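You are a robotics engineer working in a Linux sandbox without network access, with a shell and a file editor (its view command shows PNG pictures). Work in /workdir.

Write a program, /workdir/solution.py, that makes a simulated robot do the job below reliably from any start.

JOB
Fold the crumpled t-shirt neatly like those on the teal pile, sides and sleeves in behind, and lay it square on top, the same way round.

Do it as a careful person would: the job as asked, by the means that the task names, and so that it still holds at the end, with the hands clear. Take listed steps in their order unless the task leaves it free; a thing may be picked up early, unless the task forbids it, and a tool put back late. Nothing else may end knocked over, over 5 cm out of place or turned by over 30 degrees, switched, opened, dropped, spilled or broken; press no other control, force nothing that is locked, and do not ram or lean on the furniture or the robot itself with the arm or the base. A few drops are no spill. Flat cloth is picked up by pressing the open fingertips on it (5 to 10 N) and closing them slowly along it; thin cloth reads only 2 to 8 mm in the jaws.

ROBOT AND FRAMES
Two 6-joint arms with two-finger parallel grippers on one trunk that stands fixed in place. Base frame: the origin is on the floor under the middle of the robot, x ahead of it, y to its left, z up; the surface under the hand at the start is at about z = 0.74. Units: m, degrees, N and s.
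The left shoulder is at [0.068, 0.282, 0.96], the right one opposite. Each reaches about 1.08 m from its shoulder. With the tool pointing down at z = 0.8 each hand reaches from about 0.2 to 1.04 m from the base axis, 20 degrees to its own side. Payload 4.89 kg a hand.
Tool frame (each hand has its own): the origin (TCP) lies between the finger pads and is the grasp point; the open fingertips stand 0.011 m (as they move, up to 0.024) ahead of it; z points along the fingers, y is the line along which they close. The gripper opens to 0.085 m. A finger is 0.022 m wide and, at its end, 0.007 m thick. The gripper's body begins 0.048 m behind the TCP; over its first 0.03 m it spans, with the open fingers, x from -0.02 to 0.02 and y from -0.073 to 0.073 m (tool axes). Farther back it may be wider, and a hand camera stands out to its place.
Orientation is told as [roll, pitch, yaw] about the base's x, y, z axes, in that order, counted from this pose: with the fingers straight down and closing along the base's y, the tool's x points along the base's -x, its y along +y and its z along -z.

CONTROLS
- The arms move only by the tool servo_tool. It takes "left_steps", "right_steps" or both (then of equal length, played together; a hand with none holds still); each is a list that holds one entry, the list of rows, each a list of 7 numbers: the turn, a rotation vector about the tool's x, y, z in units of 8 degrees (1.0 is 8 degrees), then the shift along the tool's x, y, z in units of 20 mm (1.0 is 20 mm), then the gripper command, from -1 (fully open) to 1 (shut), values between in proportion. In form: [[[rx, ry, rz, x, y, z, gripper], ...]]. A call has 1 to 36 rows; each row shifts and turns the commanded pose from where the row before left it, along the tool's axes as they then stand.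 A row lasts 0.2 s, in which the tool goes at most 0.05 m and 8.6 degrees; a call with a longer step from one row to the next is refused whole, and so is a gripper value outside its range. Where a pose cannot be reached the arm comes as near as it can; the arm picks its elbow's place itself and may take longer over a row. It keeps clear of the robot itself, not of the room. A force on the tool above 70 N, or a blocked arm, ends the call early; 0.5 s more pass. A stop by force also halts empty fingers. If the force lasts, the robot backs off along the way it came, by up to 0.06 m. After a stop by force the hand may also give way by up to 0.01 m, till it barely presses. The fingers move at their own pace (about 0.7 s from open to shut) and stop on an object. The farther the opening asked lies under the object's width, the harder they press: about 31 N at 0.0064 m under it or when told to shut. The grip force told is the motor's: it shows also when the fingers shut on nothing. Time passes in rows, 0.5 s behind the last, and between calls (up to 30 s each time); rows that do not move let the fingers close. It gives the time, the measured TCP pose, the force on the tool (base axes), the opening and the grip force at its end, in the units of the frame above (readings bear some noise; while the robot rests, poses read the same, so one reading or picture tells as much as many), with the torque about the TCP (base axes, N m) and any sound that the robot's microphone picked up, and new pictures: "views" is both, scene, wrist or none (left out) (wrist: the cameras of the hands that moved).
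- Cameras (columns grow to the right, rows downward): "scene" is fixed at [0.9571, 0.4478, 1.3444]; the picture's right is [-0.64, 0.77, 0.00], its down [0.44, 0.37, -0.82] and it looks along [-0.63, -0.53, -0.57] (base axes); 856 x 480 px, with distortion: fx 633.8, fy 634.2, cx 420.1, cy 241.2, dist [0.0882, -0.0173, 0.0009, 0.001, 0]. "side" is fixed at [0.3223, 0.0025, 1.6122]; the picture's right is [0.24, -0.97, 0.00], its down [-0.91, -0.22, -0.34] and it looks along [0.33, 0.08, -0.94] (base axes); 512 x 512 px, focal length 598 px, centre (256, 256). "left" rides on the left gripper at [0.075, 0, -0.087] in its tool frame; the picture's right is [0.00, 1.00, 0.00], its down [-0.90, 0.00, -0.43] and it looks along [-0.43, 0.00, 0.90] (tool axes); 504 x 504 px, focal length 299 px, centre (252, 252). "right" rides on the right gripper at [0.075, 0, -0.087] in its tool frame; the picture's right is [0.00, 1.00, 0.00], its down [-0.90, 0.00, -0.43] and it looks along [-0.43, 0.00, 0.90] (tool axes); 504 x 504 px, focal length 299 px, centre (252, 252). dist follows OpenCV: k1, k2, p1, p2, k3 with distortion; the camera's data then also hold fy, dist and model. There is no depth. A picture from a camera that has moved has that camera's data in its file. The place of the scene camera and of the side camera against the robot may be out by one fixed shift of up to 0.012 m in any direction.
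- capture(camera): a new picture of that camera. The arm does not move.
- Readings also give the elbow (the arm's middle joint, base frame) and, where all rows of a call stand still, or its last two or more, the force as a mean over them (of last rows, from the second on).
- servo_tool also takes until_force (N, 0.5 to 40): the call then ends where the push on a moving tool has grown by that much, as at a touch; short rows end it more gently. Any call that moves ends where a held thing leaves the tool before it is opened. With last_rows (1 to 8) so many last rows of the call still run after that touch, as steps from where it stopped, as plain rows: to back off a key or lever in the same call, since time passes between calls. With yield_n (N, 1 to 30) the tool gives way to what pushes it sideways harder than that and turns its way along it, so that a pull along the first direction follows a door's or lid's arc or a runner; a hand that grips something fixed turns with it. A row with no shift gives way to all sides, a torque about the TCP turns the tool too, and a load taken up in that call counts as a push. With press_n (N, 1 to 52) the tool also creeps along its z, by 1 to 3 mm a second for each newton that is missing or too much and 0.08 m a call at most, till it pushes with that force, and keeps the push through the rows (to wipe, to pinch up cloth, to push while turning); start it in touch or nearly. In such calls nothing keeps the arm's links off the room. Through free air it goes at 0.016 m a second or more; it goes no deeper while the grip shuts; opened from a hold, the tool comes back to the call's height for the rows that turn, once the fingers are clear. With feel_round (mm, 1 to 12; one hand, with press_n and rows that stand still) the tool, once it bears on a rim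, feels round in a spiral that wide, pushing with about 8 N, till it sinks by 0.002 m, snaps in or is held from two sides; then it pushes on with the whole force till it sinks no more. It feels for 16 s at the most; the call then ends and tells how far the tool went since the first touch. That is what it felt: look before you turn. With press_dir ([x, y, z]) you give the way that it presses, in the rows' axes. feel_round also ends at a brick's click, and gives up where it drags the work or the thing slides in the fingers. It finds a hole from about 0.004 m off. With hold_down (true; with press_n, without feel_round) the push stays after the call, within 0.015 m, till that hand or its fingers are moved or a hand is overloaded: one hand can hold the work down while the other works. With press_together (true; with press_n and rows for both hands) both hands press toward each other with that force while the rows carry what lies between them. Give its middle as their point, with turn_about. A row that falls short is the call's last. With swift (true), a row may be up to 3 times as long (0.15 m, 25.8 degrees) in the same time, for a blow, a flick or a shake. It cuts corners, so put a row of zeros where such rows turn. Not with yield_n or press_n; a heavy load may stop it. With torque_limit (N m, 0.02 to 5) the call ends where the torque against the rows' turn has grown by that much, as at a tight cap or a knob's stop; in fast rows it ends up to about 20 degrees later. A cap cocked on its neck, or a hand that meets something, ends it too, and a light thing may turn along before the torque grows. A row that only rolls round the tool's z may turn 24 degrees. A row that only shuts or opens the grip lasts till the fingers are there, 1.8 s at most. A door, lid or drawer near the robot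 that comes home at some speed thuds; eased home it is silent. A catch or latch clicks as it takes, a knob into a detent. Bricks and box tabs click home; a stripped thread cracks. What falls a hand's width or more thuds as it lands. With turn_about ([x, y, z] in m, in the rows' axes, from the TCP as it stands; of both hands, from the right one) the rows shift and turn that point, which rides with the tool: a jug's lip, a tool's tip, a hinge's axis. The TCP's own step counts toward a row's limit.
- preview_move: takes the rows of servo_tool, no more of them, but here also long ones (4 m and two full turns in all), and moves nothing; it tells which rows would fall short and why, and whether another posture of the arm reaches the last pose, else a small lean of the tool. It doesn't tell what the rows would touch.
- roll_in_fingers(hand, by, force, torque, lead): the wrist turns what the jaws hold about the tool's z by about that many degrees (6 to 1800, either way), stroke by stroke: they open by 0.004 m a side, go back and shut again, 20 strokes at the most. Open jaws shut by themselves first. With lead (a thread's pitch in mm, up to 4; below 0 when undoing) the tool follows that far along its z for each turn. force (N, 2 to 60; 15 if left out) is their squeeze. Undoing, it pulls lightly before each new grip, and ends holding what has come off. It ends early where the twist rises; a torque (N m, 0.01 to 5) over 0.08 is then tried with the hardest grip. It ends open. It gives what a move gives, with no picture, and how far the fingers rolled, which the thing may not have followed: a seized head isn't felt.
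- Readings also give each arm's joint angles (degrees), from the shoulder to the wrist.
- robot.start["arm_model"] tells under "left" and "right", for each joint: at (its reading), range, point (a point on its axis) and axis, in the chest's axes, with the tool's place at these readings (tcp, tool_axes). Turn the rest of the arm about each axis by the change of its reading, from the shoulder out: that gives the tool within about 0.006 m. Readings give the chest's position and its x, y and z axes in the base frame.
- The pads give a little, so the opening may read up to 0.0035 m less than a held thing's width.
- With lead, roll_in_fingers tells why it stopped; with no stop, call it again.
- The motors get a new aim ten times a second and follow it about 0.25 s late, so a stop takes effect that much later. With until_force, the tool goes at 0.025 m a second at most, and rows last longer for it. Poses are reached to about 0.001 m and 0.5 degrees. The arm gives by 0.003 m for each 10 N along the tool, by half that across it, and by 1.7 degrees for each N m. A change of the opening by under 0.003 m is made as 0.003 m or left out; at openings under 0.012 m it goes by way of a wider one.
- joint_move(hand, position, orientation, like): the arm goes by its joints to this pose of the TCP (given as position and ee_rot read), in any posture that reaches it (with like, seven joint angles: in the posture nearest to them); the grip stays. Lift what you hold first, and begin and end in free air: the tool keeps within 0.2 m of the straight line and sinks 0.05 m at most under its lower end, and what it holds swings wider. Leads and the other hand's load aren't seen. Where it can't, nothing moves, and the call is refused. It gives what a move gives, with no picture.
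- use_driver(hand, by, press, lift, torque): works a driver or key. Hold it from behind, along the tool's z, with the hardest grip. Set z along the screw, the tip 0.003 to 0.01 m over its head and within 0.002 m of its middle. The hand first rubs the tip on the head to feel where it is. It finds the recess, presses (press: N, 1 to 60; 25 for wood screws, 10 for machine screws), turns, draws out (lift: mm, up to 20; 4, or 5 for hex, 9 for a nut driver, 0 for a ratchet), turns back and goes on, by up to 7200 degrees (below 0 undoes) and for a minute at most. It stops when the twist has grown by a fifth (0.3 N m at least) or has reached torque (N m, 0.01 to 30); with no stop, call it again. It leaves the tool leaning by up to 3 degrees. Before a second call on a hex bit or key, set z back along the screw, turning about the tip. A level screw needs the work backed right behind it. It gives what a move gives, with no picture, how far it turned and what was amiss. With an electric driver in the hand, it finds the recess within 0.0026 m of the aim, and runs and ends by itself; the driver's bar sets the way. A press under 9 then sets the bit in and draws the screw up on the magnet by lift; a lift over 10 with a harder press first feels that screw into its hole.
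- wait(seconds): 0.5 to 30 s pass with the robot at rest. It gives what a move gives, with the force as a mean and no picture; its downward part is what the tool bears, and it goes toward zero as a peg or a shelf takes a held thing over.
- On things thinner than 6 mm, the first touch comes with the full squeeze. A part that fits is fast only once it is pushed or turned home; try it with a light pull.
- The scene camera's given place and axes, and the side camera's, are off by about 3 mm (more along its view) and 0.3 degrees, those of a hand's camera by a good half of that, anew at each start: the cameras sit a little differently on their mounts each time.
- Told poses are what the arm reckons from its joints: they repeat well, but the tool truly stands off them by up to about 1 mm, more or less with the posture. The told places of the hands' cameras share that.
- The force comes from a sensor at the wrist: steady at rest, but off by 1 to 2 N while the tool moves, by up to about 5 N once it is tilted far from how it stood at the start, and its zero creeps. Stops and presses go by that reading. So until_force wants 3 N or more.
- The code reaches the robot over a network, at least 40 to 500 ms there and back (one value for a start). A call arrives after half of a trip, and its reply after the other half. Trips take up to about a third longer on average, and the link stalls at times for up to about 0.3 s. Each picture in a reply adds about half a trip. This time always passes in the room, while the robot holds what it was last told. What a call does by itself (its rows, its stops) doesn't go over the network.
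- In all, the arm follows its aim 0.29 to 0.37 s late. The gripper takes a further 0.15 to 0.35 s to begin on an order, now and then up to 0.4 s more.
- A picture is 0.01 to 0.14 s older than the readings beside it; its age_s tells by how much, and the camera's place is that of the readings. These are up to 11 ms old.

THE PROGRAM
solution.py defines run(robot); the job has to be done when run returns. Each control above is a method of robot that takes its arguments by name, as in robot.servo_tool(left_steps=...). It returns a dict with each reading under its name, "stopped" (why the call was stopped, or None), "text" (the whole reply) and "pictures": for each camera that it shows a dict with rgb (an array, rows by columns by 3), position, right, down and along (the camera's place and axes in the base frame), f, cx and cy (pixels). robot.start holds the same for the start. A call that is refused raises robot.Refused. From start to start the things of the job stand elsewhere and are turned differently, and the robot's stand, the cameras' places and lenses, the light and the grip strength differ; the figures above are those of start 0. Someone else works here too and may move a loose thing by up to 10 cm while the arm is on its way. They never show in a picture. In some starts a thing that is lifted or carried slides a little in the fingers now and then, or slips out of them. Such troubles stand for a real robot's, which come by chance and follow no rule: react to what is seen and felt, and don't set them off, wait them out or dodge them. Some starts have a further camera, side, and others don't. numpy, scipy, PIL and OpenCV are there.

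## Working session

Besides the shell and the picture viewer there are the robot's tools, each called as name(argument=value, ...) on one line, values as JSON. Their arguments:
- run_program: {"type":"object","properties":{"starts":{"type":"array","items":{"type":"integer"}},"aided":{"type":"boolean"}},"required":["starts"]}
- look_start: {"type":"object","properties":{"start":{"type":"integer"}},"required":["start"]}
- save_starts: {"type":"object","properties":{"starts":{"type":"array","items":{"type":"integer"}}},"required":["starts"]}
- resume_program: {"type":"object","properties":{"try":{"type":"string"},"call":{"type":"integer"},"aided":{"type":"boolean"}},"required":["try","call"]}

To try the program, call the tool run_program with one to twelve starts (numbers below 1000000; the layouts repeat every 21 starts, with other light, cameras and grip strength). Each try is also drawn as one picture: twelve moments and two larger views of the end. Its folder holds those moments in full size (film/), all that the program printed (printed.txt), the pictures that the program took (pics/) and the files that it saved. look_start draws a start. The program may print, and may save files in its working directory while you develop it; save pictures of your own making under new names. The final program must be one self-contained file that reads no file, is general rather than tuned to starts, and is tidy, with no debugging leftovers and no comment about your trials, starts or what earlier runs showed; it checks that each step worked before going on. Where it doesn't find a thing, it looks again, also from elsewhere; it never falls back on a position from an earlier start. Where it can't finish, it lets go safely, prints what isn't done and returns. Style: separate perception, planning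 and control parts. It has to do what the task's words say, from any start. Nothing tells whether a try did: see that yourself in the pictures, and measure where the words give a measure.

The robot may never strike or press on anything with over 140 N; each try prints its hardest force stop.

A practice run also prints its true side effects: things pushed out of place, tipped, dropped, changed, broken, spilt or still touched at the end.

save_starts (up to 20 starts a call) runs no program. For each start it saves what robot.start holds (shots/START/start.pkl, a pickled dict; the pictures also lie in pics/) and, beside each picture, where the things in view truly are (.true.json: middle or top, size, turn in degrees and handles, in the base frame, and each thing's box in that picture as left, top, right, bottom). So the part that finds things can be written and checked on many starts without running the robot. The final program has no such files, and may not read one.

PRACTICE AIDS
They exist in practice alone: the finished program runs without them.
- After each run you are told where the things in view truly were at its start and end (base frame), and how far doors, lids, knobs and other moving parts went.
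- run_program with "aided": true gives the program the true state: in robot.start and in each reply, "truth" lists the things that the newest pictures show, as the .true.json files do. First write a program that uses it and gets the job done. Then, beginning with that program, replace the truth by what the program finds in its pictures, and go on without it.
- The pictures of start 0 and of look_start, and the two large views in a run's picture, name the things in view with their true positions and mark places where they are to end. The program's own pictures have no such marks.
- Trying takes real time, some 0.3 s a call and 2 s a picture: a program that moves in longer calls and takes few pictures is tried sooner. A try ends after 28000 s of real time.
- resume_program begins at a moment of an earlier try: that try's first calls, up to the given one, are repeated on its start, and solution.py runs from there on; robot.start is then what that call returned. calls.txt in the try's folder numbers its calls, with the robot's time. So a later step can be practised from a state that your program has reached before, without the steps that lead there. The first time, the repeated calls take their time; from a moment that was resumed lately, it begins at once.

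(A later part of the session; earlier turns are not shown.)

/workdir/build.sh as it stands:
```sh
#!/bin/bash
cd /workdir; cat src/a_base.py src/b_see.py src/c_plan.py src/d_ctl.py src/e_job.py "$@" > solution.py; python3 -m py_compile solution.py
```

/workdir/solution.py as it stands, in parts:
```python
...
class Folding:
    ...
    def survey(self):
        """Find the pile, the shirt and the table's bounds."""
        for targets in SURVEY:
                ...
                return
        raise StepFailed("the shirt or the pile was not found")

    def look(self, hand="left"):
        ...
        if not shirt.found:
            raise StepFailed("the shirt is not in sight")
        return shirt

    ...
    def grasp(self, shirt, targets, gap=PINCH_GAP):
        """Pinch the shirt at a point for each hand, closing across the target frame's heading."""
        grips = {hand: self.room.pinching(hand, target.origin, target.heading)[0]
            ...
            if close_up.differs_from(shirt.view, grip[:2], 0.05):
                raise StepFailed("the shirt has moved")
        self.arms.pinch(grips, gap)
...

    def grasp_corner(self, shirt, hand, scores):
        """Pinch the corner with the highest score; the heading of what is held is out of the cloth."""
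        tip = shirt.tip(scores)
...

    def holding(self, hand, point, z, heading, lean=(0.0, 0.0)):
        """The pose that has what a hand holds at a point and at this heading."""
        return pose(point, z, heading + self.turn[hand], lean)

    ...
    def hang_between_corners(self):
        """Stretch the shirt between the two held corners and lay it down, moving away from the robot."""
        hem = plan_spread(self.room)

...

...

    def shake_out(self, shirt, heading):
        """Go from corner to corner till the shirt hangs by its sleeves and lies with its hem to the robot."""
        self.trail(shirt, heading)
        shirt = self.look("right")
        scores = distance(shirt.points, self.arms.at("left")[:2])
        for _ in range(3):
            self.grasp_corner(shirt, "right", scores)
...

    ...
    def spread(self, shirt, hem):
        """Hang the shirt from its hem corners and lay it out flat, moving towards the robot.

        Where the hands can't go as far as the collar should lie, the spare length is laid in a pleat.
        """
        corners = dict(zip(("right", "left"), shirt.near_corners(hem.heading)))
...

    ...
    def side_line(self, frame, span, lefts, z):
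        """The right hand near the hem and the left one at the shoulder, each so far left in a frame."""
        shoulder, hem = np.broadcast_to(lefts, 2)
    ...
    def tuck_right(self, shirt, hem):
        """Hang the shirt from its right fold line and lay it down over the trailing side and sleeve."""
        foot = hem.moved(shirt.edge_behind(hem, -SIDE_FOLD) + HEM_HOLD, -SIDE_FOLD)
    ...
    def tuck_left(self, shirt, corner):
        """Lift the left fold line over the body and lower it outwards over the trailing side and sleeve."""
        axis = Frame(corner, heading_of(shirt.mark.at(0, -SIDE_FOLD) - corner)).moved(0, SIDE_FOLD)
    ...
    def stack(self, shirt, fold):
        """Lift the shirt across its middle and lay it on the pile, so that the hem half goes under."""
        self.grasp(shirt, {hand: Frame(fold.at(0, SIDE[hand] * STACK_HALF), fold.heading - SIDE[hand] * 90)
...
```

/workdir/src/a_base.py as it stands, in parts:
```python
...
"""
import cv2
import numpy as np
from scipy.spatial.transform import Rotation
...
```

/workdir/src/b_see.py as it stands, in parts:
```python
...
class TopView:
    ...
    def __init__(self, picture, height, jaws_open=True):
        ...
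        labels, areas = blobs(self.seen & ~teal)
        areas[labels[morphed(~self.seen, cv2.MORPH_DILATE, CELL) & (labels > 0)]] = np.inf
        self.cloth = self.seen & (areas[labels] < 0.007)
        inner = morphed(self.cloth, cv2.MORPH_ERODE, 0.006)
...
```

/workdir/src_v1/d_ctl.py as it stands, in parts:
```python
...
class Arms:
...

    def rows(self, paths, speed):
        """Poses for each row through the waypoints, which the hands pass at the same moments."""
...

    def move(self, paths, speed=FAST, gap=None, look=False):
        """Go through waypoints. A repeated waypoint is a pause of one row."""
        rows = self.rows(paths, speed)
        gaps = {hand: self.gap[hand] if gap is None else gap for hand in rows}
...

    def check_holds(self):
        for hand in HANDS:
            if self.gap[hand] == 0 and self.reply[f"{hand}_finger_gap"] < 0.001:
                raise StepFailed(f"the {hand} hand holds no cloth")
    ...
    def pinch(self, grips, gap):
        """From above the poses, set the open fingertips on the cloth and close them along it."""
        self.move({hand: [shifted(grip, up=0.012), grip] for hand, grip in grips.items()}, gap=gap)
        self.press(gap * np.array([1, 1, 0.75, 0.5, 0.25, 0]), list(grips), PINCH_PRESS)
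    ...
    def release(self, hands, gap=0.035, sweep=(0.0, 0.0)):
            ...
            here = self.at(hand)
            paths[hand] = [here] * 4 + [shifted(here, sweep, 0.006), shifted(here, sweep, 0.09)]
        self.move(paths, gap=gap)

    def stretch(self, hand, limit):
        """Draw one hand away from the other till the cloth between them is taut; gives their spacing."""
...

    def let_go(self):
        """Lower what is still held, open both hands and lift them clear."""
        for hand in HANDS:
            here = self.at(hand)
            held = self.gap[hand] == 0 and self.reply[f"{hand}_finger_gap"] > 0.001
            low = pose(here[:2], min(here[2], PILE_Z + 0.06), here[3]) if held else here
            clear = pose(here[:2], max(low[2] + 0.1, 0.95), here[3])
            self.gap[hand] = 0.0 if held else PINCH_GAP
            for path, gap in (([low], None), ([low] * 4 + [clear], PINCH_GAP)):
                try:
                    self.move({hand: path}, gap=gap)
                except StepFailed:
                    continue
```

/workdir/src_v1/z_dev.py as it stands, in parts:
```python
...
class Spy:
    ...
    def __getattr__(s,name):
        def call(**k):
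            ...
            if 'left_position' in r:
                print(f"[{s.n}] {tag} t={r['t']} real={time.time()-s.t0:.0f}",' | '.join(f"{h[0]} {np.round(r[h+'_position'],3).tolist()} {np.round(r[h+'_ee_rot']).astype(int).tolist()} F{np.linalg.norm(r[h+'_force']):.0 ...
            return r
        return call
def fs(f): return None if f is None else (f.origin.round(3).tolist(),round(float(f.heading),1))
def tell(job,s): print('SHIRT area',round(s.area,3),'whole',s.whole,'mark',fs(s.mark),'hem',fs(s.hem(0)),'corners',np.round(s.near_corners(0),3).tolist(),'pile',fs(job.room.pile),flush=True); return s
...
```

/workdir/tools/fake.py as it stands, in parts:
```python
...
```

View /workdir/view/a.jpg

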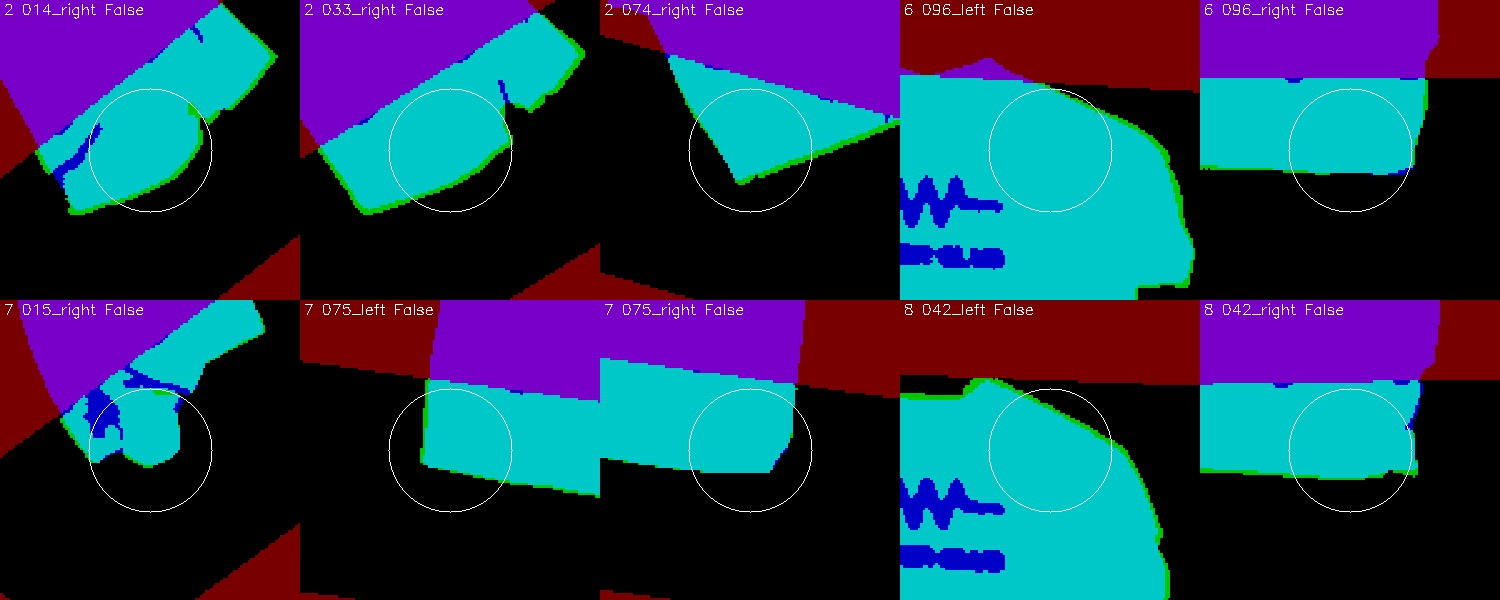

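```bash
cd /workdir; python3 - <<'EOF'
p='src/b_see.py'; s=open(p).read()
s=s.replace("""        areas[labels[morphed(~self.seen, cv2.MORPH_DILATE, CELL) & (labels > 0)]] = np.inf
""","")
open(p,'w').write(s)
p='src/d_ctl.py'; s=open(p).read()
a=s.index("    def rows(self"); b=s.index("    def move(self")
s=s[:a]+'''    def rows(self, paths, speed, exact):
        """Poses for each row through the waypoints, which the hands pass at the same moments."""
        waypoints = np.stack([np.vstack([self.at(hand), path]) for hand, path in paths.items()], 1)
        counts = (distance(waypoints[1:, :, :3], waypoints[:-1, :, :3]).max(1) / 0.04).astype(int) + 1
        legs = [np.linspace(start, goal, count + 1)[1:] for start, goal, count in zip(waypoints, waypoints[1:], counts)]
        knots = dict(zip(paths, np.swapaxes(np.concatenate([waypoints[:1], *legs]), 0, 1)))
        for hand in HANDS:
            if hand in knots and not exact:
                other = knots.get(OTHER[hand], self.at(OTHER[hand]))
                if hand == "left" and "right" in knots:
                    other = None
                knots[hand][1:] = self.room.over_pile(knots[hand][1:])
                knots[hand] = self.room.along(hand, knots[hand], other)

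        knots = np.stack(list(knots.values()), 1)
        turn = distance(knots[1:, :, 3:], knots[:-1, :, 3:])
        travel = distance(knots[1:, :, :3], knots[:-1, :, :3]) + FINGERTIP * np.radians(turn)
        effort = np.cumsum([0, *np.maximum(travel / speed, turn / ROW_TURN).max(1) + 1e-6])
        stops = effort[np.cumsum([0, *counts])]
        moments = np.concatenate([np.linspace(start, goal, int(goal - start) + 2)[1:]
                                  for start, goal in zip(stops, stops[1:])])
        rows = np.apply_along_axis(lambda values: np.interp(moments, effort, values), 0, knots)
        return dict(zip(paths, np.swapaxes(rows, 0, 1)))

'''+s[b:]
s=s.replace('''    def move(self, paths, speed=FAST, gap=None, look=False):
        """Go through waypoints. A repeated waypoint is a pause of one row."""
        rows = self.rows(paths, speed)''','''    def move(self, paths, speed=FAST, gap=None, look=False, exact=False):
        """Go through waypoints. A repeated waypoint is a pause of one row.

        Unless the move is exact, the tools lean as their reach demands and rise over the pile.
        """
        rows = self.rows(paths, speed, exact)''')
s=s.replace("grip] for hand, grip in grips.items()}, gap=gap)","grip] for hand, grip in grips.items()}, gap=gap, exact=True)")
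s=s.replace("""            paths[hand] = [here] * 4 + [shifted(here, sweep, 0.006), shifted(here, sweep, 0.09)]
        self.move(paths, gap=gap)""","""            paths[hand] = [here] * 4 + [shifted(here, sweep, 0.006), shifted(here, sweep, 0.07)]
        self.move(paths, gap=gap, exact=True)""")
a=s.index("    def stretch(self"); b=s.index("    def let_go")
s=s[:a]+'''    def stretch(self, limit):
        """Draw one hand away from the other till the cloth between them is taut; gives their spacing."""
        travel = np.arange(0.005, max(limit - self.spacing(), 0.006), 0.005)[:MAX_ROWS]
        paths = {hand: shifted(self.at(hand), travel[:, None] * unit(heading_of(self.at(hand) - self.at(other))))
                 for hand, other in OTHER.items()}
        hand = max(("right", "left"),
                   key=lambda hand: min(0.02, self.room.slack(hand, paths[hand], self.at(OTHER[hand])).min()))
        self.servo({hand: paths[hand]}, {hand: 0.0}, until_force=STRETCH_FORCE)
        self.check_holds()
        return self.spacing()

'''+s[b:]
s=s.replace('''    def check_holds(self):
        for hand in HANDS:
            if self.gap[hand] == 0 and self.reply[f"{hand}_finger_gap"] < 0.001:''','''    def holds(self, hand):
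        return self.gap[hand] == 0 and self.reply[f"{hand}_finger_gap"] > 0.001

    def check_holds(self):
        for hand in HANDS:
            if self.gap[hand] == 0 and not self.holds(hand):''')
a=s.index("    def let_go")
s=s[:a]+'''    def let_go(self):
        """Lower what is still held, open both hands and lift them clear."""
        for hand in HANDS:
            if self.gap[hand] == 0 and not self.holds(hand):
                self.gap[hand] = PINCH_GAP
        here = {hand: self.at(hand) for hand in HANDS}
        low = {hand: pose(at[:2], min(at[2], PILE_Z + 0.03), at[3]) if self.holds(hand) else at
               for hand, at in here.items()}
        with suppress(StepFailed):
            self.move(low)
        here = {hand: self.at(hand) for hand in HANDS}
        with suppress(StepFailed):
            self.move({hand: [at] * 5 + [shifted(at, up=max(0.0, 0.9 - at[2]))] for hand, at in here.items()},
                      gap=PINCH_GAP)


'''
open(p,'w').write(s)
p='src/a_base.py'; s=open(p).read()
s=s.replace("import cv2\n","from contextlib import suppress\n\nimport cv2\n"); open(p,'w').write(s)
EOF
cat > src/e_job.py <<'EOF'
# ------------------------------------------------------------------------------------------------
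# The job
# ------------------------------------------------------------------------------------------------

LOOK_Z = 1.28
SURVEY = [((0.66, 0.36), (0.66, -0.26)), ((0.85, 0.3), (0.85, -0.1)), ((0.45, 0.2), (0.45, -0.35))]
PARKED = {hand: pose((0.48, SIDE[hand] * 0.36), 1.1) for hand in HANDS}
DIAGONAL = 0.52             # a longer span runs from a sleeve to a hem corner


class Folding:
    def __init__(self, robot):
        self.room = Room()
        self.arms = Arms(robot, self.room)
        self.focus = None       # where the shirt is expected
        self.turn = {}          # for each hand, its yaw less the heading of what it holds
        self.corner = 90        # the heading of the corner by which the shirt is next shaken out
        self.steps = []         # those done since the shirt was last shaken out

    # Looking

    def survey(self):
        """Find the pile, the shirt and the table's bounds."""
        for targets in SURVEY:
            self.arms.move({hand: self.room.viewpoint(hand, target, LOOK_Z)
                            for hand, target in zip(HANDS, targets)}, gap=JAWS_OPEN, look=True)
            pictures = [self.arms.picture(hand) for hand in ("right", "left")]
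            self.room.pile = self.room.pile or find_pile(pictures[0]) or find_pile(pictures[1])
            if self.room.pile is None:
                continue
            shirt = max((Shirt(picture, self.room.pile) for picture in pictures), key=lambda seen: seen.area)
            if shirt.found:
                self.focus = shirt.middle
                self.room.near, self.room.far, self.room.left = find_table(pictures[1], shirt.middle)
                return
        raise StepFailed("the shirt or the pile was not found")

    def look(self):
        """Look at the whole shirt with the left hand, and at the pile with the right."""
        for height in (LOOK_Z, LOOK_Z + 0.06):
            left = self.room.viewpoint("left", self.focus, height)
            x, y = self.room.pile.origin
            right = self.room.viewpoint("right", (x, min(y, left[1] - 0.28)), 1.15, left)
            self.arms.move({"left": left, "right": right}, gap=JAWS_OPEN, look=True)
            self.room.pile = find_pile(self.arms.picture("right"), self.room.pile) or self.room.pile
            shirt = Shirt(self.arms.picture("left"), self.room.pile)
            if shirt.found:
                self.focus = (shirt.points.min(0) + shirt.points.max(0)) / 2
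                if shirt.whole:
                    break
        if not shirt.found:
            raise StepFailed("the shirt is not in sight")
        return shirt

    def glance(self):
        """Look at the shirt with the right hand while the left holds it."""
        view = self.room.viewpoint("right", self.focus, LOOK_Z, self.arms.at("left"))
        self.arms.move({"right": view}, gap=JAWS_OPEN, look=True)
        shirt = Shirt(self.arms.picture("right"), self.room.pile)
        if not shirt.found:
            raise StepFailed("the shirt is not in sight")
        return shirt

    # Handling

    def grasp(self, shirt, targets, gap=PINCH_GAP):
        """Pinch the shirt at a point for each hand, closing across the target frame's heading."""
        grips = {}
        other = self.arms.at("left") if self.arms.holds("left") else None
        for hand in HANDS:
            if hand in targets:
                other = grips[hand] = self.room.pinching(hand, targets[hand].origin, targets[hand].heading, other)[0]
        above = {hand: shifted(grips[hand], up=0.1) if hand in grips else PARKED[hand]
                 for hand in HANDS if not self.arms.holds(hand)}
        self.arms.move(above, gap=gap, look=True)
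        for hand, grip in grips.items():
            close_up = TopView(self.arms.picture(hand), shirt.view.height, jaws_open=False)
            if close_up.differs_from(shirt.view, grip[:2], 0.05):
                raise StepFailed("the shirt has moved")
        self.arms.pinch(grips, gap)
        self.turn.update({hand: grips[hand][3] - targets[hand].heading for hand in grips})

    def grasp_corner(self, shirt, hand, scores):
        """Pinch the corner with the highest score; the heading of what is held is out of the cloth."""
        tip = shirt.tip(scores - (self.room.from_pile(shirt.points) < 0.02))
        yaw = wrapped(tip.heading - 25, 180) + 25
        self.grasp(shirt, {hand: Frame(tip.at(0.025), yaw)})
        self.turn[hand] = wrapped(self.turn[hand] + yaw - tip.heading - 180)

    def holding(self, hand, point, z, heading, lean=(0.0, 0.0)):
        """The pose that has what a hand holds at a point and at this heading."""
        return pose(point, z, heading + self.turn[hand], lean)

    def follow(self, waypoints, speed=FAST, **options):
        self.arms.move({hand: [waypoint[hand] for waypoint in waypoints] for hand in HANDS}, speed, **options)

    def trail(self):
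        """Hang the shirt from the left hand and draw it out on the table."""
        lane = plan_trail(self.room)
        stations = [(-0.03, 1.34)] * 5 + [(-0.01, 1.275), (0.48, 0.83), (0.52, 0.77)]
        yaw = wrapped(lane.heading + self.turn["left"])
        here = self.arms.at("left")
        path = [shifted(here, up=max(0.0, 1.0 - here[2]))] + [pose(lane.at(ahead), z, yaw) for ahead, z in stations]
        self.follow([{"left": station, "right": PARKED["right"]} for station in path])
        self.focus = lane.at(0.14)
        return lane

    def hang_between_corners(self):
        """Stretch the shirt between the two held corners and lay it down, moving away from the robot."""
        hem = plan_spread(self.room)

        def pair(ahead, z, span):
            middle = min(0.0, 0.25 - span / 2)
            return {hand: pose(hem.at(ahead, middle + SIDE[hand] * span / 2), z,
                               wrapped(hem.heading + SIDE[hand] * 90 + self.turn[hand])) for hand in HANDS}

        loose = min(self.arms.spacing() - 0.01, 0.43)
        raised = {hand: shifted(self.arms.at(hand), up=0.15) for hand in HANDS}
        self.follow([raised] + [pair(0.0, 1.22, loose)] * 3)
        span = self.arms.stretch(0.6) - 0.012
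        run = self.room.run_ahead(hem, 0.24, 0.77, 0.34)
        stations = [(-0.03, 1.14)] * 4 + [(-0.02, 1.09), (run - 0.04, 1.125 - run), (run, 0.77)]
        self.follow([pair(ahead, z, span) for ahead, z in stations], STEADY)
        self.focus = hem.at(0.16)
        return hem, span

    def shake_out(self, shirt):
        """Go from corner to corner till the shirt hangs by its sleeves and lies with its hem to the robot.

        The left hand takes what should be a sleeve. Drawn out by it, the shirt has its other sleeve at
        the right of its far end; if a hem corner is taken for that, the sleeve next lies nearest.
        """
        offsets = shirt.points - shirt.middle
        self.grasp_corner(shirt, "left", offsets @ unit(self.corner) + np.linalg.norm(offsets, axis=1))
        self.corner = 90
        lane = self.trail()
        shirt = self.glance()
        scores = shirt.points @ unit(lane.heading - 130)
        for _ in range(2):
            self.grasp_corner(shirt, "right", scores)
            hem, span = self.hang_between_corners()
            self.arms.release(["right"])
            shirt = self.glance()
            if shirt.hem(hem.heading):
                break
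            scores = -hem.to_local(shirt.points)[:, 0]
        else:
            self.corner = self.trail().heading + 180
        self.arms.release(["left"])

    def spread(self, shirt):
        """Hang the shirt from its hem corners and lay it out flat, moving towards the robot.

        Where the hands can't go as far as the collar should lie, the spare length is laid in a pleat.
        """
        hem = shirt.hem(0)
        corners = dict(zip(("right", "left"), shirt.near_corners(hem.heading)))
        self.grasp(shirt, {hand: Frame(corner, hem.heading).moved(HEM_INSET, -SIDE[hand] * 0.02)
                           for hand, corner in corners.items()})
        goal = plan_spread(self.room)

        def pair(ahead, z, span):
            return {hand: self.holding(hand, goal.at(ahead, SIDE[hand] * span / 2), z, goal.heading)
                    for hand in HANDS}

        loose = self.arms.spacing() - PINCH_GAP
        self.follow([pair(0.05, 0.86, loose), pair(0.24, HANG_Z + 0.05, loose)])
        span = self.arms.stretch(loose + 0.08) - 0.01
        run = self.room.run_ahead(goal, span / 2, HANG_Z + 0.02, LENGTH + 0.02)
        stations = [(run, HANG_Z + 0.04)] * 5 + [(run - 0.005, HANG_Z)]
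        pleat = (LENGTH + 0.02 - run) / 2
        if pleat > 0.01:
            turning = HANG_Z - (run - 0.075)
            stations += [(0.07, turning), (0.07 + pleat, turning - pleat)]
        stations += [(0.05, TABLE_Z + 0.035), (HEM_INSET, TABLE_Z + 0.016)]
        down = {hand: self.room.pinching(hand, goal.at(HEM_INSET, SIDE[hand] * span / 2), goal.heading)[0]
                for hand in HANDS}
        self.follow([pair(ahead, z, span) for ahead, z in stations] + [down], STEADY)
        self.arms.unpinch(HANDS)
        self.focus = goal.at(run / 2)
        self.corner = -90

    def grasp_side(self, shirt, side, at_hem):
        """Pinch a side's fold line at the shoulder and at the hem; gives the frame of that line at the hem."""
        outline = shirt.outline
        top = outline.mark.moved(SHOULDER, SIDE[side] * SIDE_FOLD)
        foot = outline.mark.moved(outline.hem_at(at_hem) + HEM_HOLD, at_hem)
        self.grasp(shirt, {"left": top, "right": foot})
        return Frame(foot.origin, heading_of(top.origin - foot.origin)).moved(-HEM_HOLD)

    def side_line(self, frame, span, lefts, z):
        """The right hand near the hem and the left one at the shoulder, each so far left in a frame."""
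        shoulder, hem = np.broadcast_to(lefts, 2)
        ahead = HEM_HOLD + np.sqrt(span ** 2 - (shoulder - hem) ** 2)
        return {"left": self.holding("left", frame.at(ahead, shoulder), TABLE_Z + z, frame.heading),
                "right": self.holding("right", frame.at(HEM_HOLD, hem), TABLE_Z + z, frame.heading)}

    def tuck_right(self, shirt):
        """Hang the shirt from its right fold line and lay it down over the trailing side and sleeve."""
        line = self.grasp_side(shirt, "right", -SIDE_FOLD_AT_HEM)
        goal = plan_folding(self.room)
        raised = {hand: shifted(self.arms.at(hand), 0.02 * line.left, 0.05) for hand in HANDS}
        loose = max(self.arms.spacing() - 0.005, SHOULDER_HOLD - HEM_HOLD - 0.03)
        self.follow([raised, self.side_line(goal, loose, 0.15, 0.38)])
        span = self.arms.stretch(loose + 0.06) - 0.012
        stations = [((0.275, 0.2), 0.37)] * 4 + [((0.27, 0.2), 0.335), (0.195, 0.255), (-0.045, 0.03)]
        stations += [(0.016 - SIDE_FOLD, 0.014)]
        self.follow([self.side_line(goal, span, *station) for station in stations], STEADY)
        self.arms.release(HANDS, 0.02, -0.025 * goal.left)
        self.focus = goal.at(LENGTH / 2, 0.06)

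    def tuck_left(self, shirt):
        """Lift the left fold line over the body and lower it outwards over the trailing side and sleeve."""
        outline = shirt.outline
        line = self.grasp_side(shirt, "left", 2 * SIDE_FOLD_AT_HEM - outline.edge("right")(-outline.length))
        span = self.arms.spacing() + 0.003
        stations = [(-0.02, 0.04)] + [(-0.165, 0.168)] * 3 + [(-0.15, 0.135), (-0.03, 0.03), (0.0, 0.014)]
        self.follow([self.side_line(line, span, *station) for station in stations], STEADY)
        self.arms.release(HANDS, 0.02, 0.025 * line.left)
        self.focus = line.at(LENGTH / 2, -SIDE_FOLD)

    def stack(self, shirt):
        """Lift the shirt across its middle and lay it on the pile, so that the hem half goes under."""
        fold = shirt.outline.cross_fold()
        self.grasp(shirt, {hand: Frame(fold.at(0, SIDE[hand] * STACK_HALF), fold.heading - SIDE[hand] * 90)
                           for hand in HANDS}, gap=0.05)

        def pair(frame, ahead, z, lean=0):
            return {hand: self.holding(hand, frame.at(ahead, SIDE[hand] * STACK_HALF), PILE_Z + z,
                                       frame.heading - SIDE[hand] * 90, lean * frame.ahead) for hand in HANDS}

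        run = self.room.run_ahead(self.room.pile, STACK_HALF, PILE_Z + 0.24, 0.13)
        self.follow([pair(fold, 0, 0.27)] + [pair(self.room.pile, run, 0.26)] * 4, STEADY)
        pile = self.room.pile
        stations = [(run, 0.25, 0), (run - 0.004, 0.215, 10), (-0.07, 0.035, 40), (-0.1, 0.018, 45)]
        self.follow([pair(pile, *station) for station in stations], SLOW)
        self.arms.release(HANDS, 0.022, -0.03 * pile.ahead)

    # Deciding

    def next_step(self, shirt):
        """The step that the shirt's state calls for."""
        outline = shirt.outline
        if outline and outline.spread_out and abs(outline.mark.heading) < 50:
            self.corner = 90
            if outline.full_length and outline.is_tucked("right"):
                if outline.is_tucked("left"):
                    return self.stack
                if outline.is_open("left"):
                    return self.tuck_left
            elif outline.is_open("right"):
                return self.tuck_right
        face_down = not outline and "spread" in self.steps
        if shirt.hem(0) and not face_down:
            return self.spread
        return self.shake_out


EOF
cat > tools/r1.py <<'EOF'
def run(robot):
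    job=Folding(Spy(robot)); job.survey(); r=job.room; print('ROOM',r.near,r.far,r.left,fs(r.pile))
    for k in range(7):
        try:
            s=tell(job,job.look()); step=job.next_step(s)
            if step==job.shake_out and job.steps[-1:] in (['tuck_right'],['tuck_left']):
                print('WOULD SHAKE'); step=job.tuck_left if job.steps[-1]=='tuck_right' else job.stack
                if not s.outline: break
            elif job.steps[-1:]==[step.__name__] and 'tuck' in step.__name__: 
                print('WOULD REPEAT'); step=job.tuck_left if job.steps[-1]=='tuck_right' else job.stack
            print('STEP',step.__name__); step(s)
            job.steps=[] if step==job.shake_out else job.steps+[step.__name__]
            if step==job.stack: break
        except StepFailed as e:
            print('FAILED',e); job.arms.let_go()
    final(job)
EOF
python3 - <<'EOF'
p='src/z_dev.py'; s=open(p).read()
a=s.index("def tell"); b=s.index("def final")
s=s[:a]+'''def tell(job,s):
    print('SHIRT area',round(s.area,3),'whole',s.whole,'mark',fs(s.mark),'hem',fs(s.hem(0)),'corners',np.round(s.near_corners(0),3).tolist(),'pile',fs(job.room.pile),flush=True)
    o=s.outline
    if o and len(o.aheads)>3: print('  OUTLINE collar %.3f length %.3f spread %s'%(o.collar,o.length,o.spread_out),*['| %s print %.3f hem %.3f min %.3f out %.3f tucked %s'%(h,o.edge(h)(0),o.edge(h)(-o.length),o.widths[h].min(),np.max(SIDE[h]*o.local[:,1]-o.edge(h)(o.local[:,0])),o.is_tucked(h)) for h in HANDS],flush=True)
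    return s
'''+s[b:]
s=s.replace("[l[:260] for l in r['text'].split('\\n') if 'out of reach' in l]","['REACH '+l[l.find('row'):][:200] for l in r['text'].split('\\n') if 'out of reach' in l]")
s=s.replace("'right':r.viewpoint('right',r.pile.origin,1.1)},gap=JAWS_OPEN,look=True)","'right':r.viewpoint('right',r.pile.origin,1.1)},gap=JAWS_OPEN,look=True)\n    print('.'*1800)")
open(p,'w').write(s)
p='tools/t8.py'; s=open(p).read()
s=s.replace("self.crowding(cloth[keep[best]])","self.crowding(origins[best]+footprint@axes[best])"); open(p,'w').write(s)
p='tools/fake.py'; s=open(p).read()
s=s.replace("""        for h in H:
            rows=k[h+'_steps'][0]; assert 1<=len(rows)<=36; m=1
            if 'until_force' in k: rows=rows[:6]
            for r in rows:
                r=np.array(r);""","""        n=len(k[H[0]+'_steps'][0]); assert 1<=n<=36; worst={}
        if 'until_force' in k: n=min(n,8)
        at=lambda h:pose_from_reading(s.p[h],Rotation.from_matrix(s.R[h]@DOWNWARD).as_euler('xyz',degrees=True),s.yaw[h])
        for i in range(n):
            for h in H:
                r=np.array(k[h+'_steps'][0][i]);""")
a=s.index("                q=pose_from_reading(s.p[h]"); b=s.index("        return s.rep(H if")
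s=s[:a]+"""                s.yaw[h]=at(h)[3]
            for h in H:
                q=at(h); worst.setdefault(h,[]).append((float(s.room.slack(h,q)),q.round(2).tolist()))
                worst.setdefault('pile',[]).append((max(float(s.room.from_pile(q[:2]))-.015,q[2]-PILE_Z),q.round(2).tolist()))
            worst.setdefault('arms',[]).append((float(Posture('left',at('left')).clearance(Posture('right',at('right')))),at('left').round(2).tolist()+at('right').round(2).tolist()))
        for h,w in worst.items():
            if min(w)[0]<0.003: print('LOW',h,round(min(w)[0],3),min(w)[1])
        s.t+=0.2*n+.7
"""+s[b:]
s=s.replace("(.275,.174),(.272,.215),(.357,.255),(.407,.147),(.447,.065),(.459,.05),(.447,0)","(.283,.174),(.28,.215),(.365,.255),(.415,.147),(.455,.065),(.467,.05),(.455,0)")
s=s.replace("    setattr(Folding,name,new)","    new.__name__=name; setattr(Folding,name,new)")
s=s.replace("[(.54,0),(.2,.1),(.05,0),(.2,-.1)]","[(.54,0),(.2,.1),(.02,0.03),(.1,-.02),(.04,-.1),(.3,-.08)]")
s=s.replace("elif 'FAILED' in l: print(l)","elif 'FAILED' in l or 'WOULD' in l: print(l)")
open(p,'w').write(s)
EOF
./build.sh src/z_dev.py tools/r1.py; python3 tools/t8.py; time python3 tools/fake.py 2>&1 | cut -c1-200
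```

```text
0:   0.0/0.000 (0.48, 0.08, 40) |   0.1/0.000 (0.41, 0.17,  0) 0.34 0.48 |   0.7/0.000 (0.48, 0.11,  0) 2.0
1:   0.2/0.000 (0.63, 0.17, 40) |   1.5/0.000 (0.54, 0.29,  0) 0.34 0.42 |   5.5/0.000 (0.61, 0.23,-10) 1.6
2:   0.0/0.000 (0.46, 0.09, 40) |   0.0/0.000 (0.43, 0.09,  0) 0.34 0.48 |   0.6/0.000 (0.47, 0.07,  0) 1.7
3:   0.1/0.000 (0.55, 0.20, 40) |   0.4/0.000 (0.44, 0.34,  0) 0.34 0.48 |   6.5/0.000 (0.56, 0.26, -5) 1.5
4:   0.4/0.000 (0.63, 0.23, 40) |  19.6/0.000 (0.59, 0.47, -5) 0.34 0.27 |  30.4/0.000 (0.60, 0.30, 10) 1.7
5:   0.0/0.000 (0.46, 0.05, 40) |   0.0/0.000 (0.43, 0.09,  0) 0.34 0.48 |   0.6/0.000 (0.47, 0.07,  0) 1.7
6:   0.3/0.000 (0.58, 0.29, 40) |   8.2/0.000 (0.49, 0.50,  0) 0.34 0.31 |  27.0/0.000 (0.54, 0.30, 15) 2.1
7:   0.0/0.000 (0.53, 0.05, 40) |   0.0/0.000 (0.44, 0.07,  0) 0.34 0.48 |   0.6/0.000 (0.47, 0.04,  0) 1.9
8:   0.6/0.000 (0.68, 0.18, 50) |   3.2/0.000 (0.59, 0.32,  0) 0.34 0.36 |   6.0/0.000 (0.65, 0.18, 15) 1.7
9:   0.0/0.000 (0.46, 0.09, 40) |   0.0/0.000 (0.40, 0.12,  0) 0.34 0.48 |   0.7/0.000 (0.41, 0.08,  5) 1.7
10:   0.0/0.000 (0.54, 0.15, 40) |   0.3/0.000 (0.45, 0.30,  0) 0.34 0.48 |   2.1/0.000 (0.51, 0.18,  5) 1.5
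11:   0.0/0.000 (0.45, 0.09, 40) |   0.0/0.000 (0.37, 0.10,  0) 0.34 0.48 |   0.6/0.000 (0.39, 0.02,  0) 1.8
12:   0.1/0.000 (0.58, 0.11, 40) |   1.5/0.000 (0.49, 0.36,  0) 0.34 0.43 |   1.5/0.000 (0.55, 0.19, 15) 1.8
13:   0.1/0.000 (0.55, 0.26, 40) |   1.0/0.000 (0.43, 0.40,  0) 0.34 0.46 |  15.8/0.000 (0.52, 0.31,  0) 1.8
14:   0.3/0.000 (0.64, 0.10, 40) |   0.9/0.000 (0.55, 0.22,  0) 0.34 0.45 |   0.9/0.000 (0.60, 0.12,  5) 1.7
15:   0.0/0.000 (0.46, 0.06, 40) |   0.0/0.000 (0.41, 0.10,  0) 0.34 0.48 |   0.6/0.000 (0.47, 0.06,  0) 1.6
16:   0.1/0.000 (0.59, 0.17, 40) |   0.8/0.000 (0.50, 0.29,  0) 0.34 0.46 |   2.7/0.000 (0.53, 0.20, 10) 1.6
17:   0.7/0.000 (0.63, 0.30, 40) |   5.9/0.000 (0.54, 0.42,  0) 0.34 0.33 |  31.9/0.000 (0.54, 0.33,  0) 1.7
18:   0.0/0.000 (0.46, 0.05, 40) |   0.0/0.000 (0.43, 0.09,  0) 0.34 0.48 |   0.6/0.000 (0.47, 0.07,  0) 1.7
19:   0.0/0.000 (0.48, 0.05, 40) |   0.0/0.000 (0.43, 0.09,  0) 0.34 0.48 |   0.6/0.000 (0.43, 0.02,  0) 1.8
== layout 0 t 146
LOW arms -0.007 [0.88, 0.24, 1.12, -0.03, 9.81, -2.15, 0.46, 0.24, 1.12, -0.04, 41.62, 62.41] @ new/tuck_right/stretch
LOW arms -0.002 [0.88, 0.25, 1.12, -0.03, 9.47, -2.07, 0.46, 0.24, 1.12, -0.04, 45.2, 68.48] @ new/tuck_right
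LOW arms 0.003 [0.89, 0.22, 0.82, 1.88, 0.0, -0.03, 0.5, 0.2, 0.82, 1.86, -2.94, -4.0] @ new/tuck_left/release
LOW right -0.005 [0.57, -0.3, 0.85, 98.02, 79.78, 15.86] @ stack
LOW arms -0.001 [0.52, -0.15, 0.83, -82.03, 37.85, 5.35, 0.54, -0.3, 0.83, 98.03, 23.89, 1.77] @ stack
== layout 1 t 149
LOW arms -0.015 [1.0, 0.32, 1.12, -9.99, 29.84, -3.1, 0.59, 0.4, 1.12, -9.94, 31.68, 44.95] @ new/tuck_right/stretch
LOW arms -0.018 [1.01, 0.33, 1.12, -9.99, 30.31, -3.08, 0.59, 0.4, 1.12, -9.94, 35.32, 50.63] @ new/tuck_right
LOW arms -0.011 [1.0, 0.27, 0.8, -9.99, 15.73, -2.75, 0.62, 0.33, 0.81, 170.03, 56.31, 8.19] @ new/tuck_left/grasp_side/grasp/pinch
LOW arms -0.036 [1.0, 0.26, 0.76, -9.17, 13.19, -2.31, 0.62, 0.32, 0.76, 170.82, 37.06, 10.82] @ new/tuck_left
LOW arms -0.011 [1.01, 0.3, 0.82, -8.06, 9.85, -1.52, 0.62, 0.35, 0.82, 171.92, 27.0, 35.98] @ new/tuck_left/release
== layout 2 t 149
LOW arms -0.006 [0.87, 0.22, 1.12, 0.04, 9.68, -2.38, 0.46, 0.22, 1.12, 0.07, 39.36, 57.85] @ new/tuck_right/stretch
LOW arms -0.001 [0.87, 0.22, 1.12, 0.04, 9.32, -2.3, 0.46, 0.22, 1.12, 0.06, 43.02, 63.94] @ new/tuck_right
LOW arms 0.002 [0.88, 0.2, 0.82, 1.89, 0.02, 0.05, 0.5, 0.18, 0.82, 1.9, 0.03, 0.02] @ new/tuck_left/release
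LOW arms -0.001 [0.61, -0.19, 1.04, -72.75, 0.02, 0.05, 0.66, -0.33, 1.04, 107.25, 18.0, 4.26] @ stack
LOW arms -0.058 [0.39, -0.32, 0.8, -69.97, 40.75, 14.84, 0.44, -0.46, 0.8, 109.98, 20.85, 16.8] @ stack
LOW right -0.01 [0.4, -0.47, 0.8, 109.98, 27.42, 17.12] @ stack/release
LOW arms -0.13 [0.35, -0.33, 0.87, -69.97, 42.32, 15.41, 0.4, -0.47, 0.87, 109.98, 27.42, 17.12] @ stack/release
LOW arms -0.116 [0.36, -0.32, 0.87, -68.31, 41.32, 15.04, 0.41, -0.47, 0.87, 107.37, 20.41, 17.49] @ final
== layout 3 t 151
LOW arms -0.004 [0.94, 0.35, 1.06, -4.2, 10.96, -0.81, 0.57, 0.38, 1.06, -4.19, 40.15, 63.34] @ new/tuck_right
LOW arms -0.004 [0.97, 0.38, 1.12, -5.02, 25.01, -1.24, 0.55, 0.41, 1.12, -5.0, 40.54, 63.1] @ new/tuck_right/stretch
LOW arms -0.005 [1.0, 0.47, 1.06, -5.04, 21.36, 1.28, 0.6, 0.46, 1.06, -5.0, 39.16, 63.92] @ new/tuck_right
LOW left 0.002 [0.97, 0.11, 0.82, -5.04, 9.58, -2.93] @ new/tuck_right/release
LOW arms -0.02 [0.97, 0.33, 0.79, -4.46, 7.98, -0.62, 0.59, 0.35, 0.79, 175.51, 52.46, 7.41] @ new/tuck_left/grasp_side/grasp/pinch
LOW arms -0.019 [0.97, 0.32, 0.75, -4.12, 6.34, -0.49, 0.59, 0.34, 0.76, 175.87, 45.07, 10.67] @ new/tuck_left
LOW arms -0.013 [0.97, 0.35, 0.82, -2.8, 4.98, -0.5, 0.59, 0.37, 0.82, 177.23, 22.7, 32.98] @ new/tuck_left/release
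== layout 4 t 153
LOW arms -0.013 [0.98, 0.35, 0.79, -4.99, 7.97, -0.69, 0.6, 0.39, 0.8, 174.98, 55.52, 12.11] @ new/tuck_right/grasp_side/grasp/pinch
LOW arms -0.008 [0.94, 0.5, 1.08, 3.86, 15.1, 1.25, 0.57, 0.48, 1.08, 183.87, 42.02, 64.9] @ new/tuck_right
LOW arms -0.027 [0.94, 0.52, 1.12, 5.01, 19.88, 2.24, 0.52, 0.48, 1.12, 185.03, 36.34, 65.65] @ new/tuck_right/stretch
LOW arms -0.016 [0.95, 0.65, 1.11, 5.02, 24.23, 6.18, 0.56, 0.54, 1.11, 185.02, 34.6, 66.57] @ new/tuck_right
LOW right -0.008 [0.57, 0.42, 0.75, 4.97, 44.86, 3.88] @ new/tuck_left/grasp_side/grasp/pinch
LOW arms -0.027 [0.95, 0.47, 0.78, 5.02, -0.03, 0.02, 0.57, 0.42, 0.79, 4.99, 51.48, 14.92] @ new/tuck_left/grasp_side/grasp/pinch
LOW right -0.008 [0.57, 0.42, 0.75, 4.97, 44.86, 3.88] @ new/tuck_left/grasp_side/grasp/pinch/press
LOW arms -0.011 [0.95, 0.47, 0.74, 5.02, -0.03, 0.02, 0.57, 0.42, 0.75, 4.97, 44.86, 3.88] @ new/tuck_left/grasp_side/grasp/pinch/press
LOW right -0.004 [0.57, 0.42, 0.75, 5.22, 43.88, 10.43] @ new/tuck_left
LOW arms -0.031 [0.95, 0.47, 0.75, 5.51, -0.03, 0.02, 0.57, 0.42, 0.76, 5.47, 42.9, 16.98] @ new/tuck_left
LOW arms -0.009 [0.95, 0.5, 0.82, 7.13, -0.03, 0.02, 0.56, 0.45, 0.82, 7.08, 23.24, 38.53] @ new/tuck_left/release
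LOW arms 0.0 [0.71, 0.07, 0.81, -63.02, 38.01, 19.37, 0.78, -0.07, 0.81, 92.02, 39.03, 19.93] @ stack
== layout 5 t 147
LOW arms 0.002 [0.78, 0.16, 1.12, -0.04, 0.01, 0.01, 0.37, 0.16, 1.12, 0.04, 28.19, 47.23] @ new/tuck_right/stretch
LOW left 0.002 [0.81, -0.1, 0.82, -0.04, 0.01, 0.01] @ new/tuck_right/release
LOW right -0.004 [0.58, -0.49, 0.84, 81.97, 82.83, -11.26] @ stack
LOW arms -0.0 [0.59, -0.34, 0.83, -97.97, 37.99, -5.29, 0.57, -0.49, 0.83, 81.97, 38.89, -5.49] @ stack
== layout 6 t 149
LOW arms -0.017 [0.89, 0.4, 0.78, 0.51, -0.01, 0.03, 0.51, 0.4, 0.79, 180.51, 52.24, 13.56] @ new/tuck_right/grasp_side/grasp/pinch
LOW arms -0.024 [0.88, 0.55, 1.08, 13.23, 4.42, 0.72, 0.52, 0.46, 1.08, 193.18, 39.99, 66.63] @ new/tuck_right
LOW arms -0.045 [0.88, 0.56, 1.12, 15.01, 9.84, 1.76, 0.48, 0.46, 1.12, 194.96, 34.32, 66.66] @ new/tuck_right/stretch
LOW right -0.006 [0.48, 0.47, 1.12, 195.03, 55.74, 113.22] @ new/tuck_right
LOW arms -0.047 [0.87, 0.69, 1.11, 14.98, 9.43, 3.19, 0.5, 0.51, 1.11, 195.01, 32.15, 67.75] @ new/tuck_right
LOW left -0.005 [0.97, 0.32, 0.82, 14.99, -0.05, 0.03] @ new/tuck_right/release
LOW arms -0.015 [0.89, 0.54, 0.82, 16.81, -0.0, 0.03, 0.52, 0.43, 0.82, 41.76, 12.43, 21.67] @ new/tuck_left/release
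== layout 7 t 146
LOW arms -0.005 [0.87, 0.19, 1.12, 0.02, 9.62, -2.7, 0.45, 0.19, 1.12, -0.03, 34.61, 49.07] @ new/tuck_right/stretch
LOW arms -0.0 [0.87, 0.19, 1.12, 0.02, 9.23, -2.6, 0.45, 0.19, 1.12, -0.02, 38.45, 55.25] @ new/tuck_right
LOW left -0.004 [0.89, -0.07, 0.82, 0.02, 8.76, -4.84] @ new/tuck_right/release
== layout 8 t 143
LOW right -0.004 [0.64, 0.29, 0.82, 16.81, -0.03, 0.01] @ new/tuck_left/release
== layout 9 t 148
LOW arms -0.015 [0.87, 0.22, 1.12, -5.04, 9.68, -2.35, 0.45, 0.26, 1.12, -4.95, 40.41, 63.2] @ new/tuck_right/stretch
LOW arms -0.019 [0.9, 0.34, 1.07, -5.01, 4.93, -0.46, 0.5, 0.31, 1.07, -4.96, 38.7, 64.24] @ new/tuck_right
LOW arms -0.009 [0.87, 0.2, 0.82, -3.19, 0.02, -0.05, 0.49, 0.22, 0.82, -3.13, -2.81, -4.13] @ new/tuck_left/release
LOW arms -0.002 [0.57, -0.08, 1.04, -61.29, -0.04, 0.05, 0.64, -0.21, 1.04, 118.67, 17.2, 7.5] @ stack
LOW arms -0.03 [0.37, -0.22, 0.8, -58.97, 38.58, 23.15, 0.44, -0.35, 0.8, 121.0, -5.62, 14.55] @ stack
LOW arms -0.064 [0.34, -0.23, 0.87, -58.97, 38.58, 23.15, 0.42, -0.36, 0.87, 121.0, -5.62, 14.55] @ stack/release
LOW arms -0.045 [0.35, -0.21, 0.88, -56.58, 37.01, 22.21, 0.42, -0.36, 0.88, 116.08, -0.2, 14.99] @ final
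== layout 10 t 146
LOW arms -0.018 [0.89, 0.36, 1.12, 4.99, 9.94, -0.73, 0.48, 0.32, 1.12, 5.06, 39.11, 64.05] @ new/tuck_right/stretch
LOW arms -0.018 [0.9, 0.48, 1.08, 5.03, 5.03, 0.36, 0.51, 0.38, 1.08, 5.03, 37.06, 65.24] @ new/tuck_right
LOW arms -0.008 [0.9, 0.34, 0.82, 6.92, 0.03, -0.04, 0.52, 0.29, 0.82, 6.88, 8.37, 12.38] @ new/tuck_left/release
== layout 11 t 144
LOW arms -0.002 [0.78, 0.17, 1.12, 0.05, -0.0, -0.0, 0.37, 0.18, 1.12, -0.03, 27.72, 47.53] @ new/tuck_right/stretch
LOW arms -0.033 [0.4, -0.28, 0.8, -74.02, 43.22, 12.38, 0.44, -0.42, 0.8, 106.02, -1.71, 12.36] @ stack
LOW arms -0.069 [0.37, -0.28, 0.87, -74.02, 43.22, 12.38, 0.42, -0.43, 0.87, 106.02, -1.71, 12.36] @ stack/release
LOW arms -0.043 [0.38, -0.26, 0.88, -69.53, 40.59, 11.63, 0.43, -0.42, 0.88, 99.58, 1.74, 11.61] @ final
== layout 12 t 150
LOW arms -0.007 [0.9, 0.45, 1.09, 13.42, 4.95, 0.11, 0.53, 0.36, 1.09, 13.42, 37.25, 63.48] @ new/tuck_right
LOW arms -0.024 [0.9, 0.47, 1.12, 14.97, 9.94, 0.52, 0.49, 0.36, 1.12, 14.97, 38.37, 64.45] @ new/tuck_right/stretch
LOW arms -0.019 [0.9, 0.47, 1.12, 14.97, 9.63, 0.5, 0.49, 0.36, 1.12, 14.96, 41.71, 70.64] @ new/tuck_right
LOW right -0.002 [0.54, 0.33, 0.82, 16.83, -2.76, -4.11] @ new/tuck_left/release
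LOW arms -0.011 [0.91, 0.45, 0.82, 16.78, 0.04, -0.0, 0.54, 0.33, 0.82, 16.83, -2.76, -4.11] @ new/tuck_left/release
LOW arms -0.0 [0.7, -0.03, 0.81, -65.01, 38.69, 18.01, 0.76, -0.17, 0.81, 115.05, 44.59, 20.31] @ stack
== layout 13 t 151
LOW arms -0.009 [0.91, 0.42, 1.12, -4.95, 14.95, 0.01, 0.54, 0.45, 1.12, -4.98, 36.04, 65.76] @ new/tuck_right
LOW arms -0.035 [0.91, 0.42, 1.12, -4.95, 14.95, 0.01, 0.5, 0.46, 1.12, -4.98, 36.04, 65.76] @ new/tuck_right/stretch
LOW arms -0.028 [0.95, 0.54, 1.08, -5.02, 14.87, 2.0, 0.54, 0.5, 1.07, -5.04, 34.77, 66.43] @ new/tuck_right
LOW arms -0.018 [0.91, 0.37, 0.81, -5.02, -0.01, 0.03, 0.53, 0.39, 0.81, 174.99, 57.79, 18.29] @ new/tuck_left/grasp_side/grasp/pinch
LOW arms -0.004 [0.92, 0.37, 0.75, -4.61, 0.05, 0.02, 0.53, 0.39, 0.76, 175.39, 43.96, 10.76] @ new/tuck_left
LOW arms -0.017 [0.92, 0.4, 0.82, -3.0, 0.05, 0.02, 0.53, 0.42, 0.82, 176.99, 17.62, 30.24] @ new/tuck_left/release
== layout 14 t 144
LOW arms -0.003 [0.98, 0.3, 1.12, 4.98, 24.83, -3.25, 0.56, 0.26, 1.12, 4.99, 24.75, 31.39] @ new/tuck_right/stretch
== layout 15 t 140
LOW arms -0.002 [0.78, 0.18, 1.12, -0.0, -0.02, 0.0, 0.37, 0.18, 1.12, -0.03, 30.06, 51.95] @ new/tuck_right/stretch
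LOW right -0.008 [0.4, -0.34, 0.82, 81.05, 24.87, -9.56] @ stack
LOW arms -0.009 [0.39, -0.19, 0.8, -99.04, 44.43, -7.09, 0.37, -0.34, 0.8, 81.04, 20.26, -13.36] @ stack
LOW right -0.027 [0.34, -0.34, 0.87, 81.04, 20.26, -13.36] @ stack/release
LOW arms -0.009 [0.39, -0.19, 0.8, -99.04, 44.43, -7.09, 0.37, -0.34, 0.8, 81.04, 20.26, -13.36] @ stack/release
== layout 16 t 144
LOW arms -0.01 [0.9, 0.38, 1.08, 8.98, 4.96, -0.2, 0.52, 0.32, 1.08, 9.01, 38.29, 62.87] @ new/tuck_right
LOW arms -0.024 [0.9, 0.4, 1.12, 10.01, 9.96, -0.18, 0.48, 0.33, 1.12, 10.05, 39.16, 63.96] @ new/tuck_right/stretch
LOW arms -0.019 [0.9, 0.52, 1.07, 9.97, 4.94, 0.58, 0.51, 0.39, 1.08, 10.05, 36.87, 65.33] @ new/tuck_right
LOW arms -0.009 [0.91, 0.38, 0.82, 12.02, -0.02, -0.0, 0.53, 0.3, 0.82, 12.01, -2.79, -4.17] @ new/tuck_left/release
== layout 17 t 144
LOW arms -0.008 [0.94, 0.51, 1.12, 5.06, 19.88, 2.1, 0.56, 0.48, 1.12, -20.01, 36.5, 65.49] @ new/tuck_right
LOW arms -0.031 [0.94, 0.51, 1.12, 5.06, 19.88, 2.1, 0.52, 0.48, 1.12, -20.01, 36.5, 65.49] @ new/tuck_right/stretch
LOW arms -0.018 [0.94, 0.52, 1.12, 5.05, 19.88, 2.14, 0.52, 0.48, 1.12, -20.01, 39.62, 71.8] @ new/tuck_right
LOW right -0.008 [0.57, 0.42, 0.75, 5.03, 44.86, 3.93] @ new/tuck_left/grasp_side/grasp/pinch
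LOW arms -0.029 [0.95, 0.47, 0.77, 4.99, 0.05, 0.01, 0.57, 0.42, 0.78, 5.02, 48.74, 10.33] @ new/tuck_left/grasp_side/grasp/pinch
LOW right -0.008 [0.57, 0.42, 0.75, 5.03, 44.86, 3.93] @ new/tuck_left/grasp_side/grasp/pinch/press
LOW arms -0.012 [0.95, 0.47, 0.74, 4.99, 0.05, 0.01, 0.57, 0.42, 0.75, 5.03, 44.86, 3.93] @ new/tuck_left/grasp_side/grasp/pinch/press
LOW right -0.004 [0.57, 0.42, 0.75, 5.27, 43.89, 10.47] @ new/tuck_left
LOW arms -0.031 [0.95, 0.46, 0.75, 5.46, 0.05, 0.01, 0.57, 0.41, 0.76, 5.51, 42.93, 17.01] @ new/tuck_left
LOW arms -0.021 [0.95, 0.49, 0.82, 7.01, 0.05, 0.01, 0.56, 0.44, 0.82, 7.05, 20.73, 34.21] @ new/tuck_left/release
== layout 18 t 146
LOW arms -0.006 [0.87, 0.22, 1.12, 0.04, 9.7, -2.38, 0.46, 0.22, 1.12, 0.01, 39.42, 57.82] @ new/tuck_right/stretch
LOW arms -0.001 [0.87, 0.22, 1.12, 0.04, 9.34, -2.3, 0.46, 0.22, 1.12, -0.0, 43.09, 63.89] @ new/tuck_right
LOW arms 0.003 [0.88, 0.2, 0.82, 1.89, 0.05, 0.05, 0.5, 0.18, 0.82, 1.94, 0.03, 0.02] @ new/tuck_left/release
== layout 19 t 142
LOW arms 0.001 [0.83, 0.16, 1.12, 0.01, 4.71, -1.6, 0.41, 0.16, 1.12, 0.04, 36.57, 53.7] @ new/tuck_right/stretch
LOW arms -0.007 [0.46, -0.31, 0.87, -81.03, 44.48, 6.99, 0.48, -0.46, 0.87, 99.01, 4.54, 9.76] @ stack/release
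real	3m18.436s
user	2m46.389s
sys	0m37.673s
```

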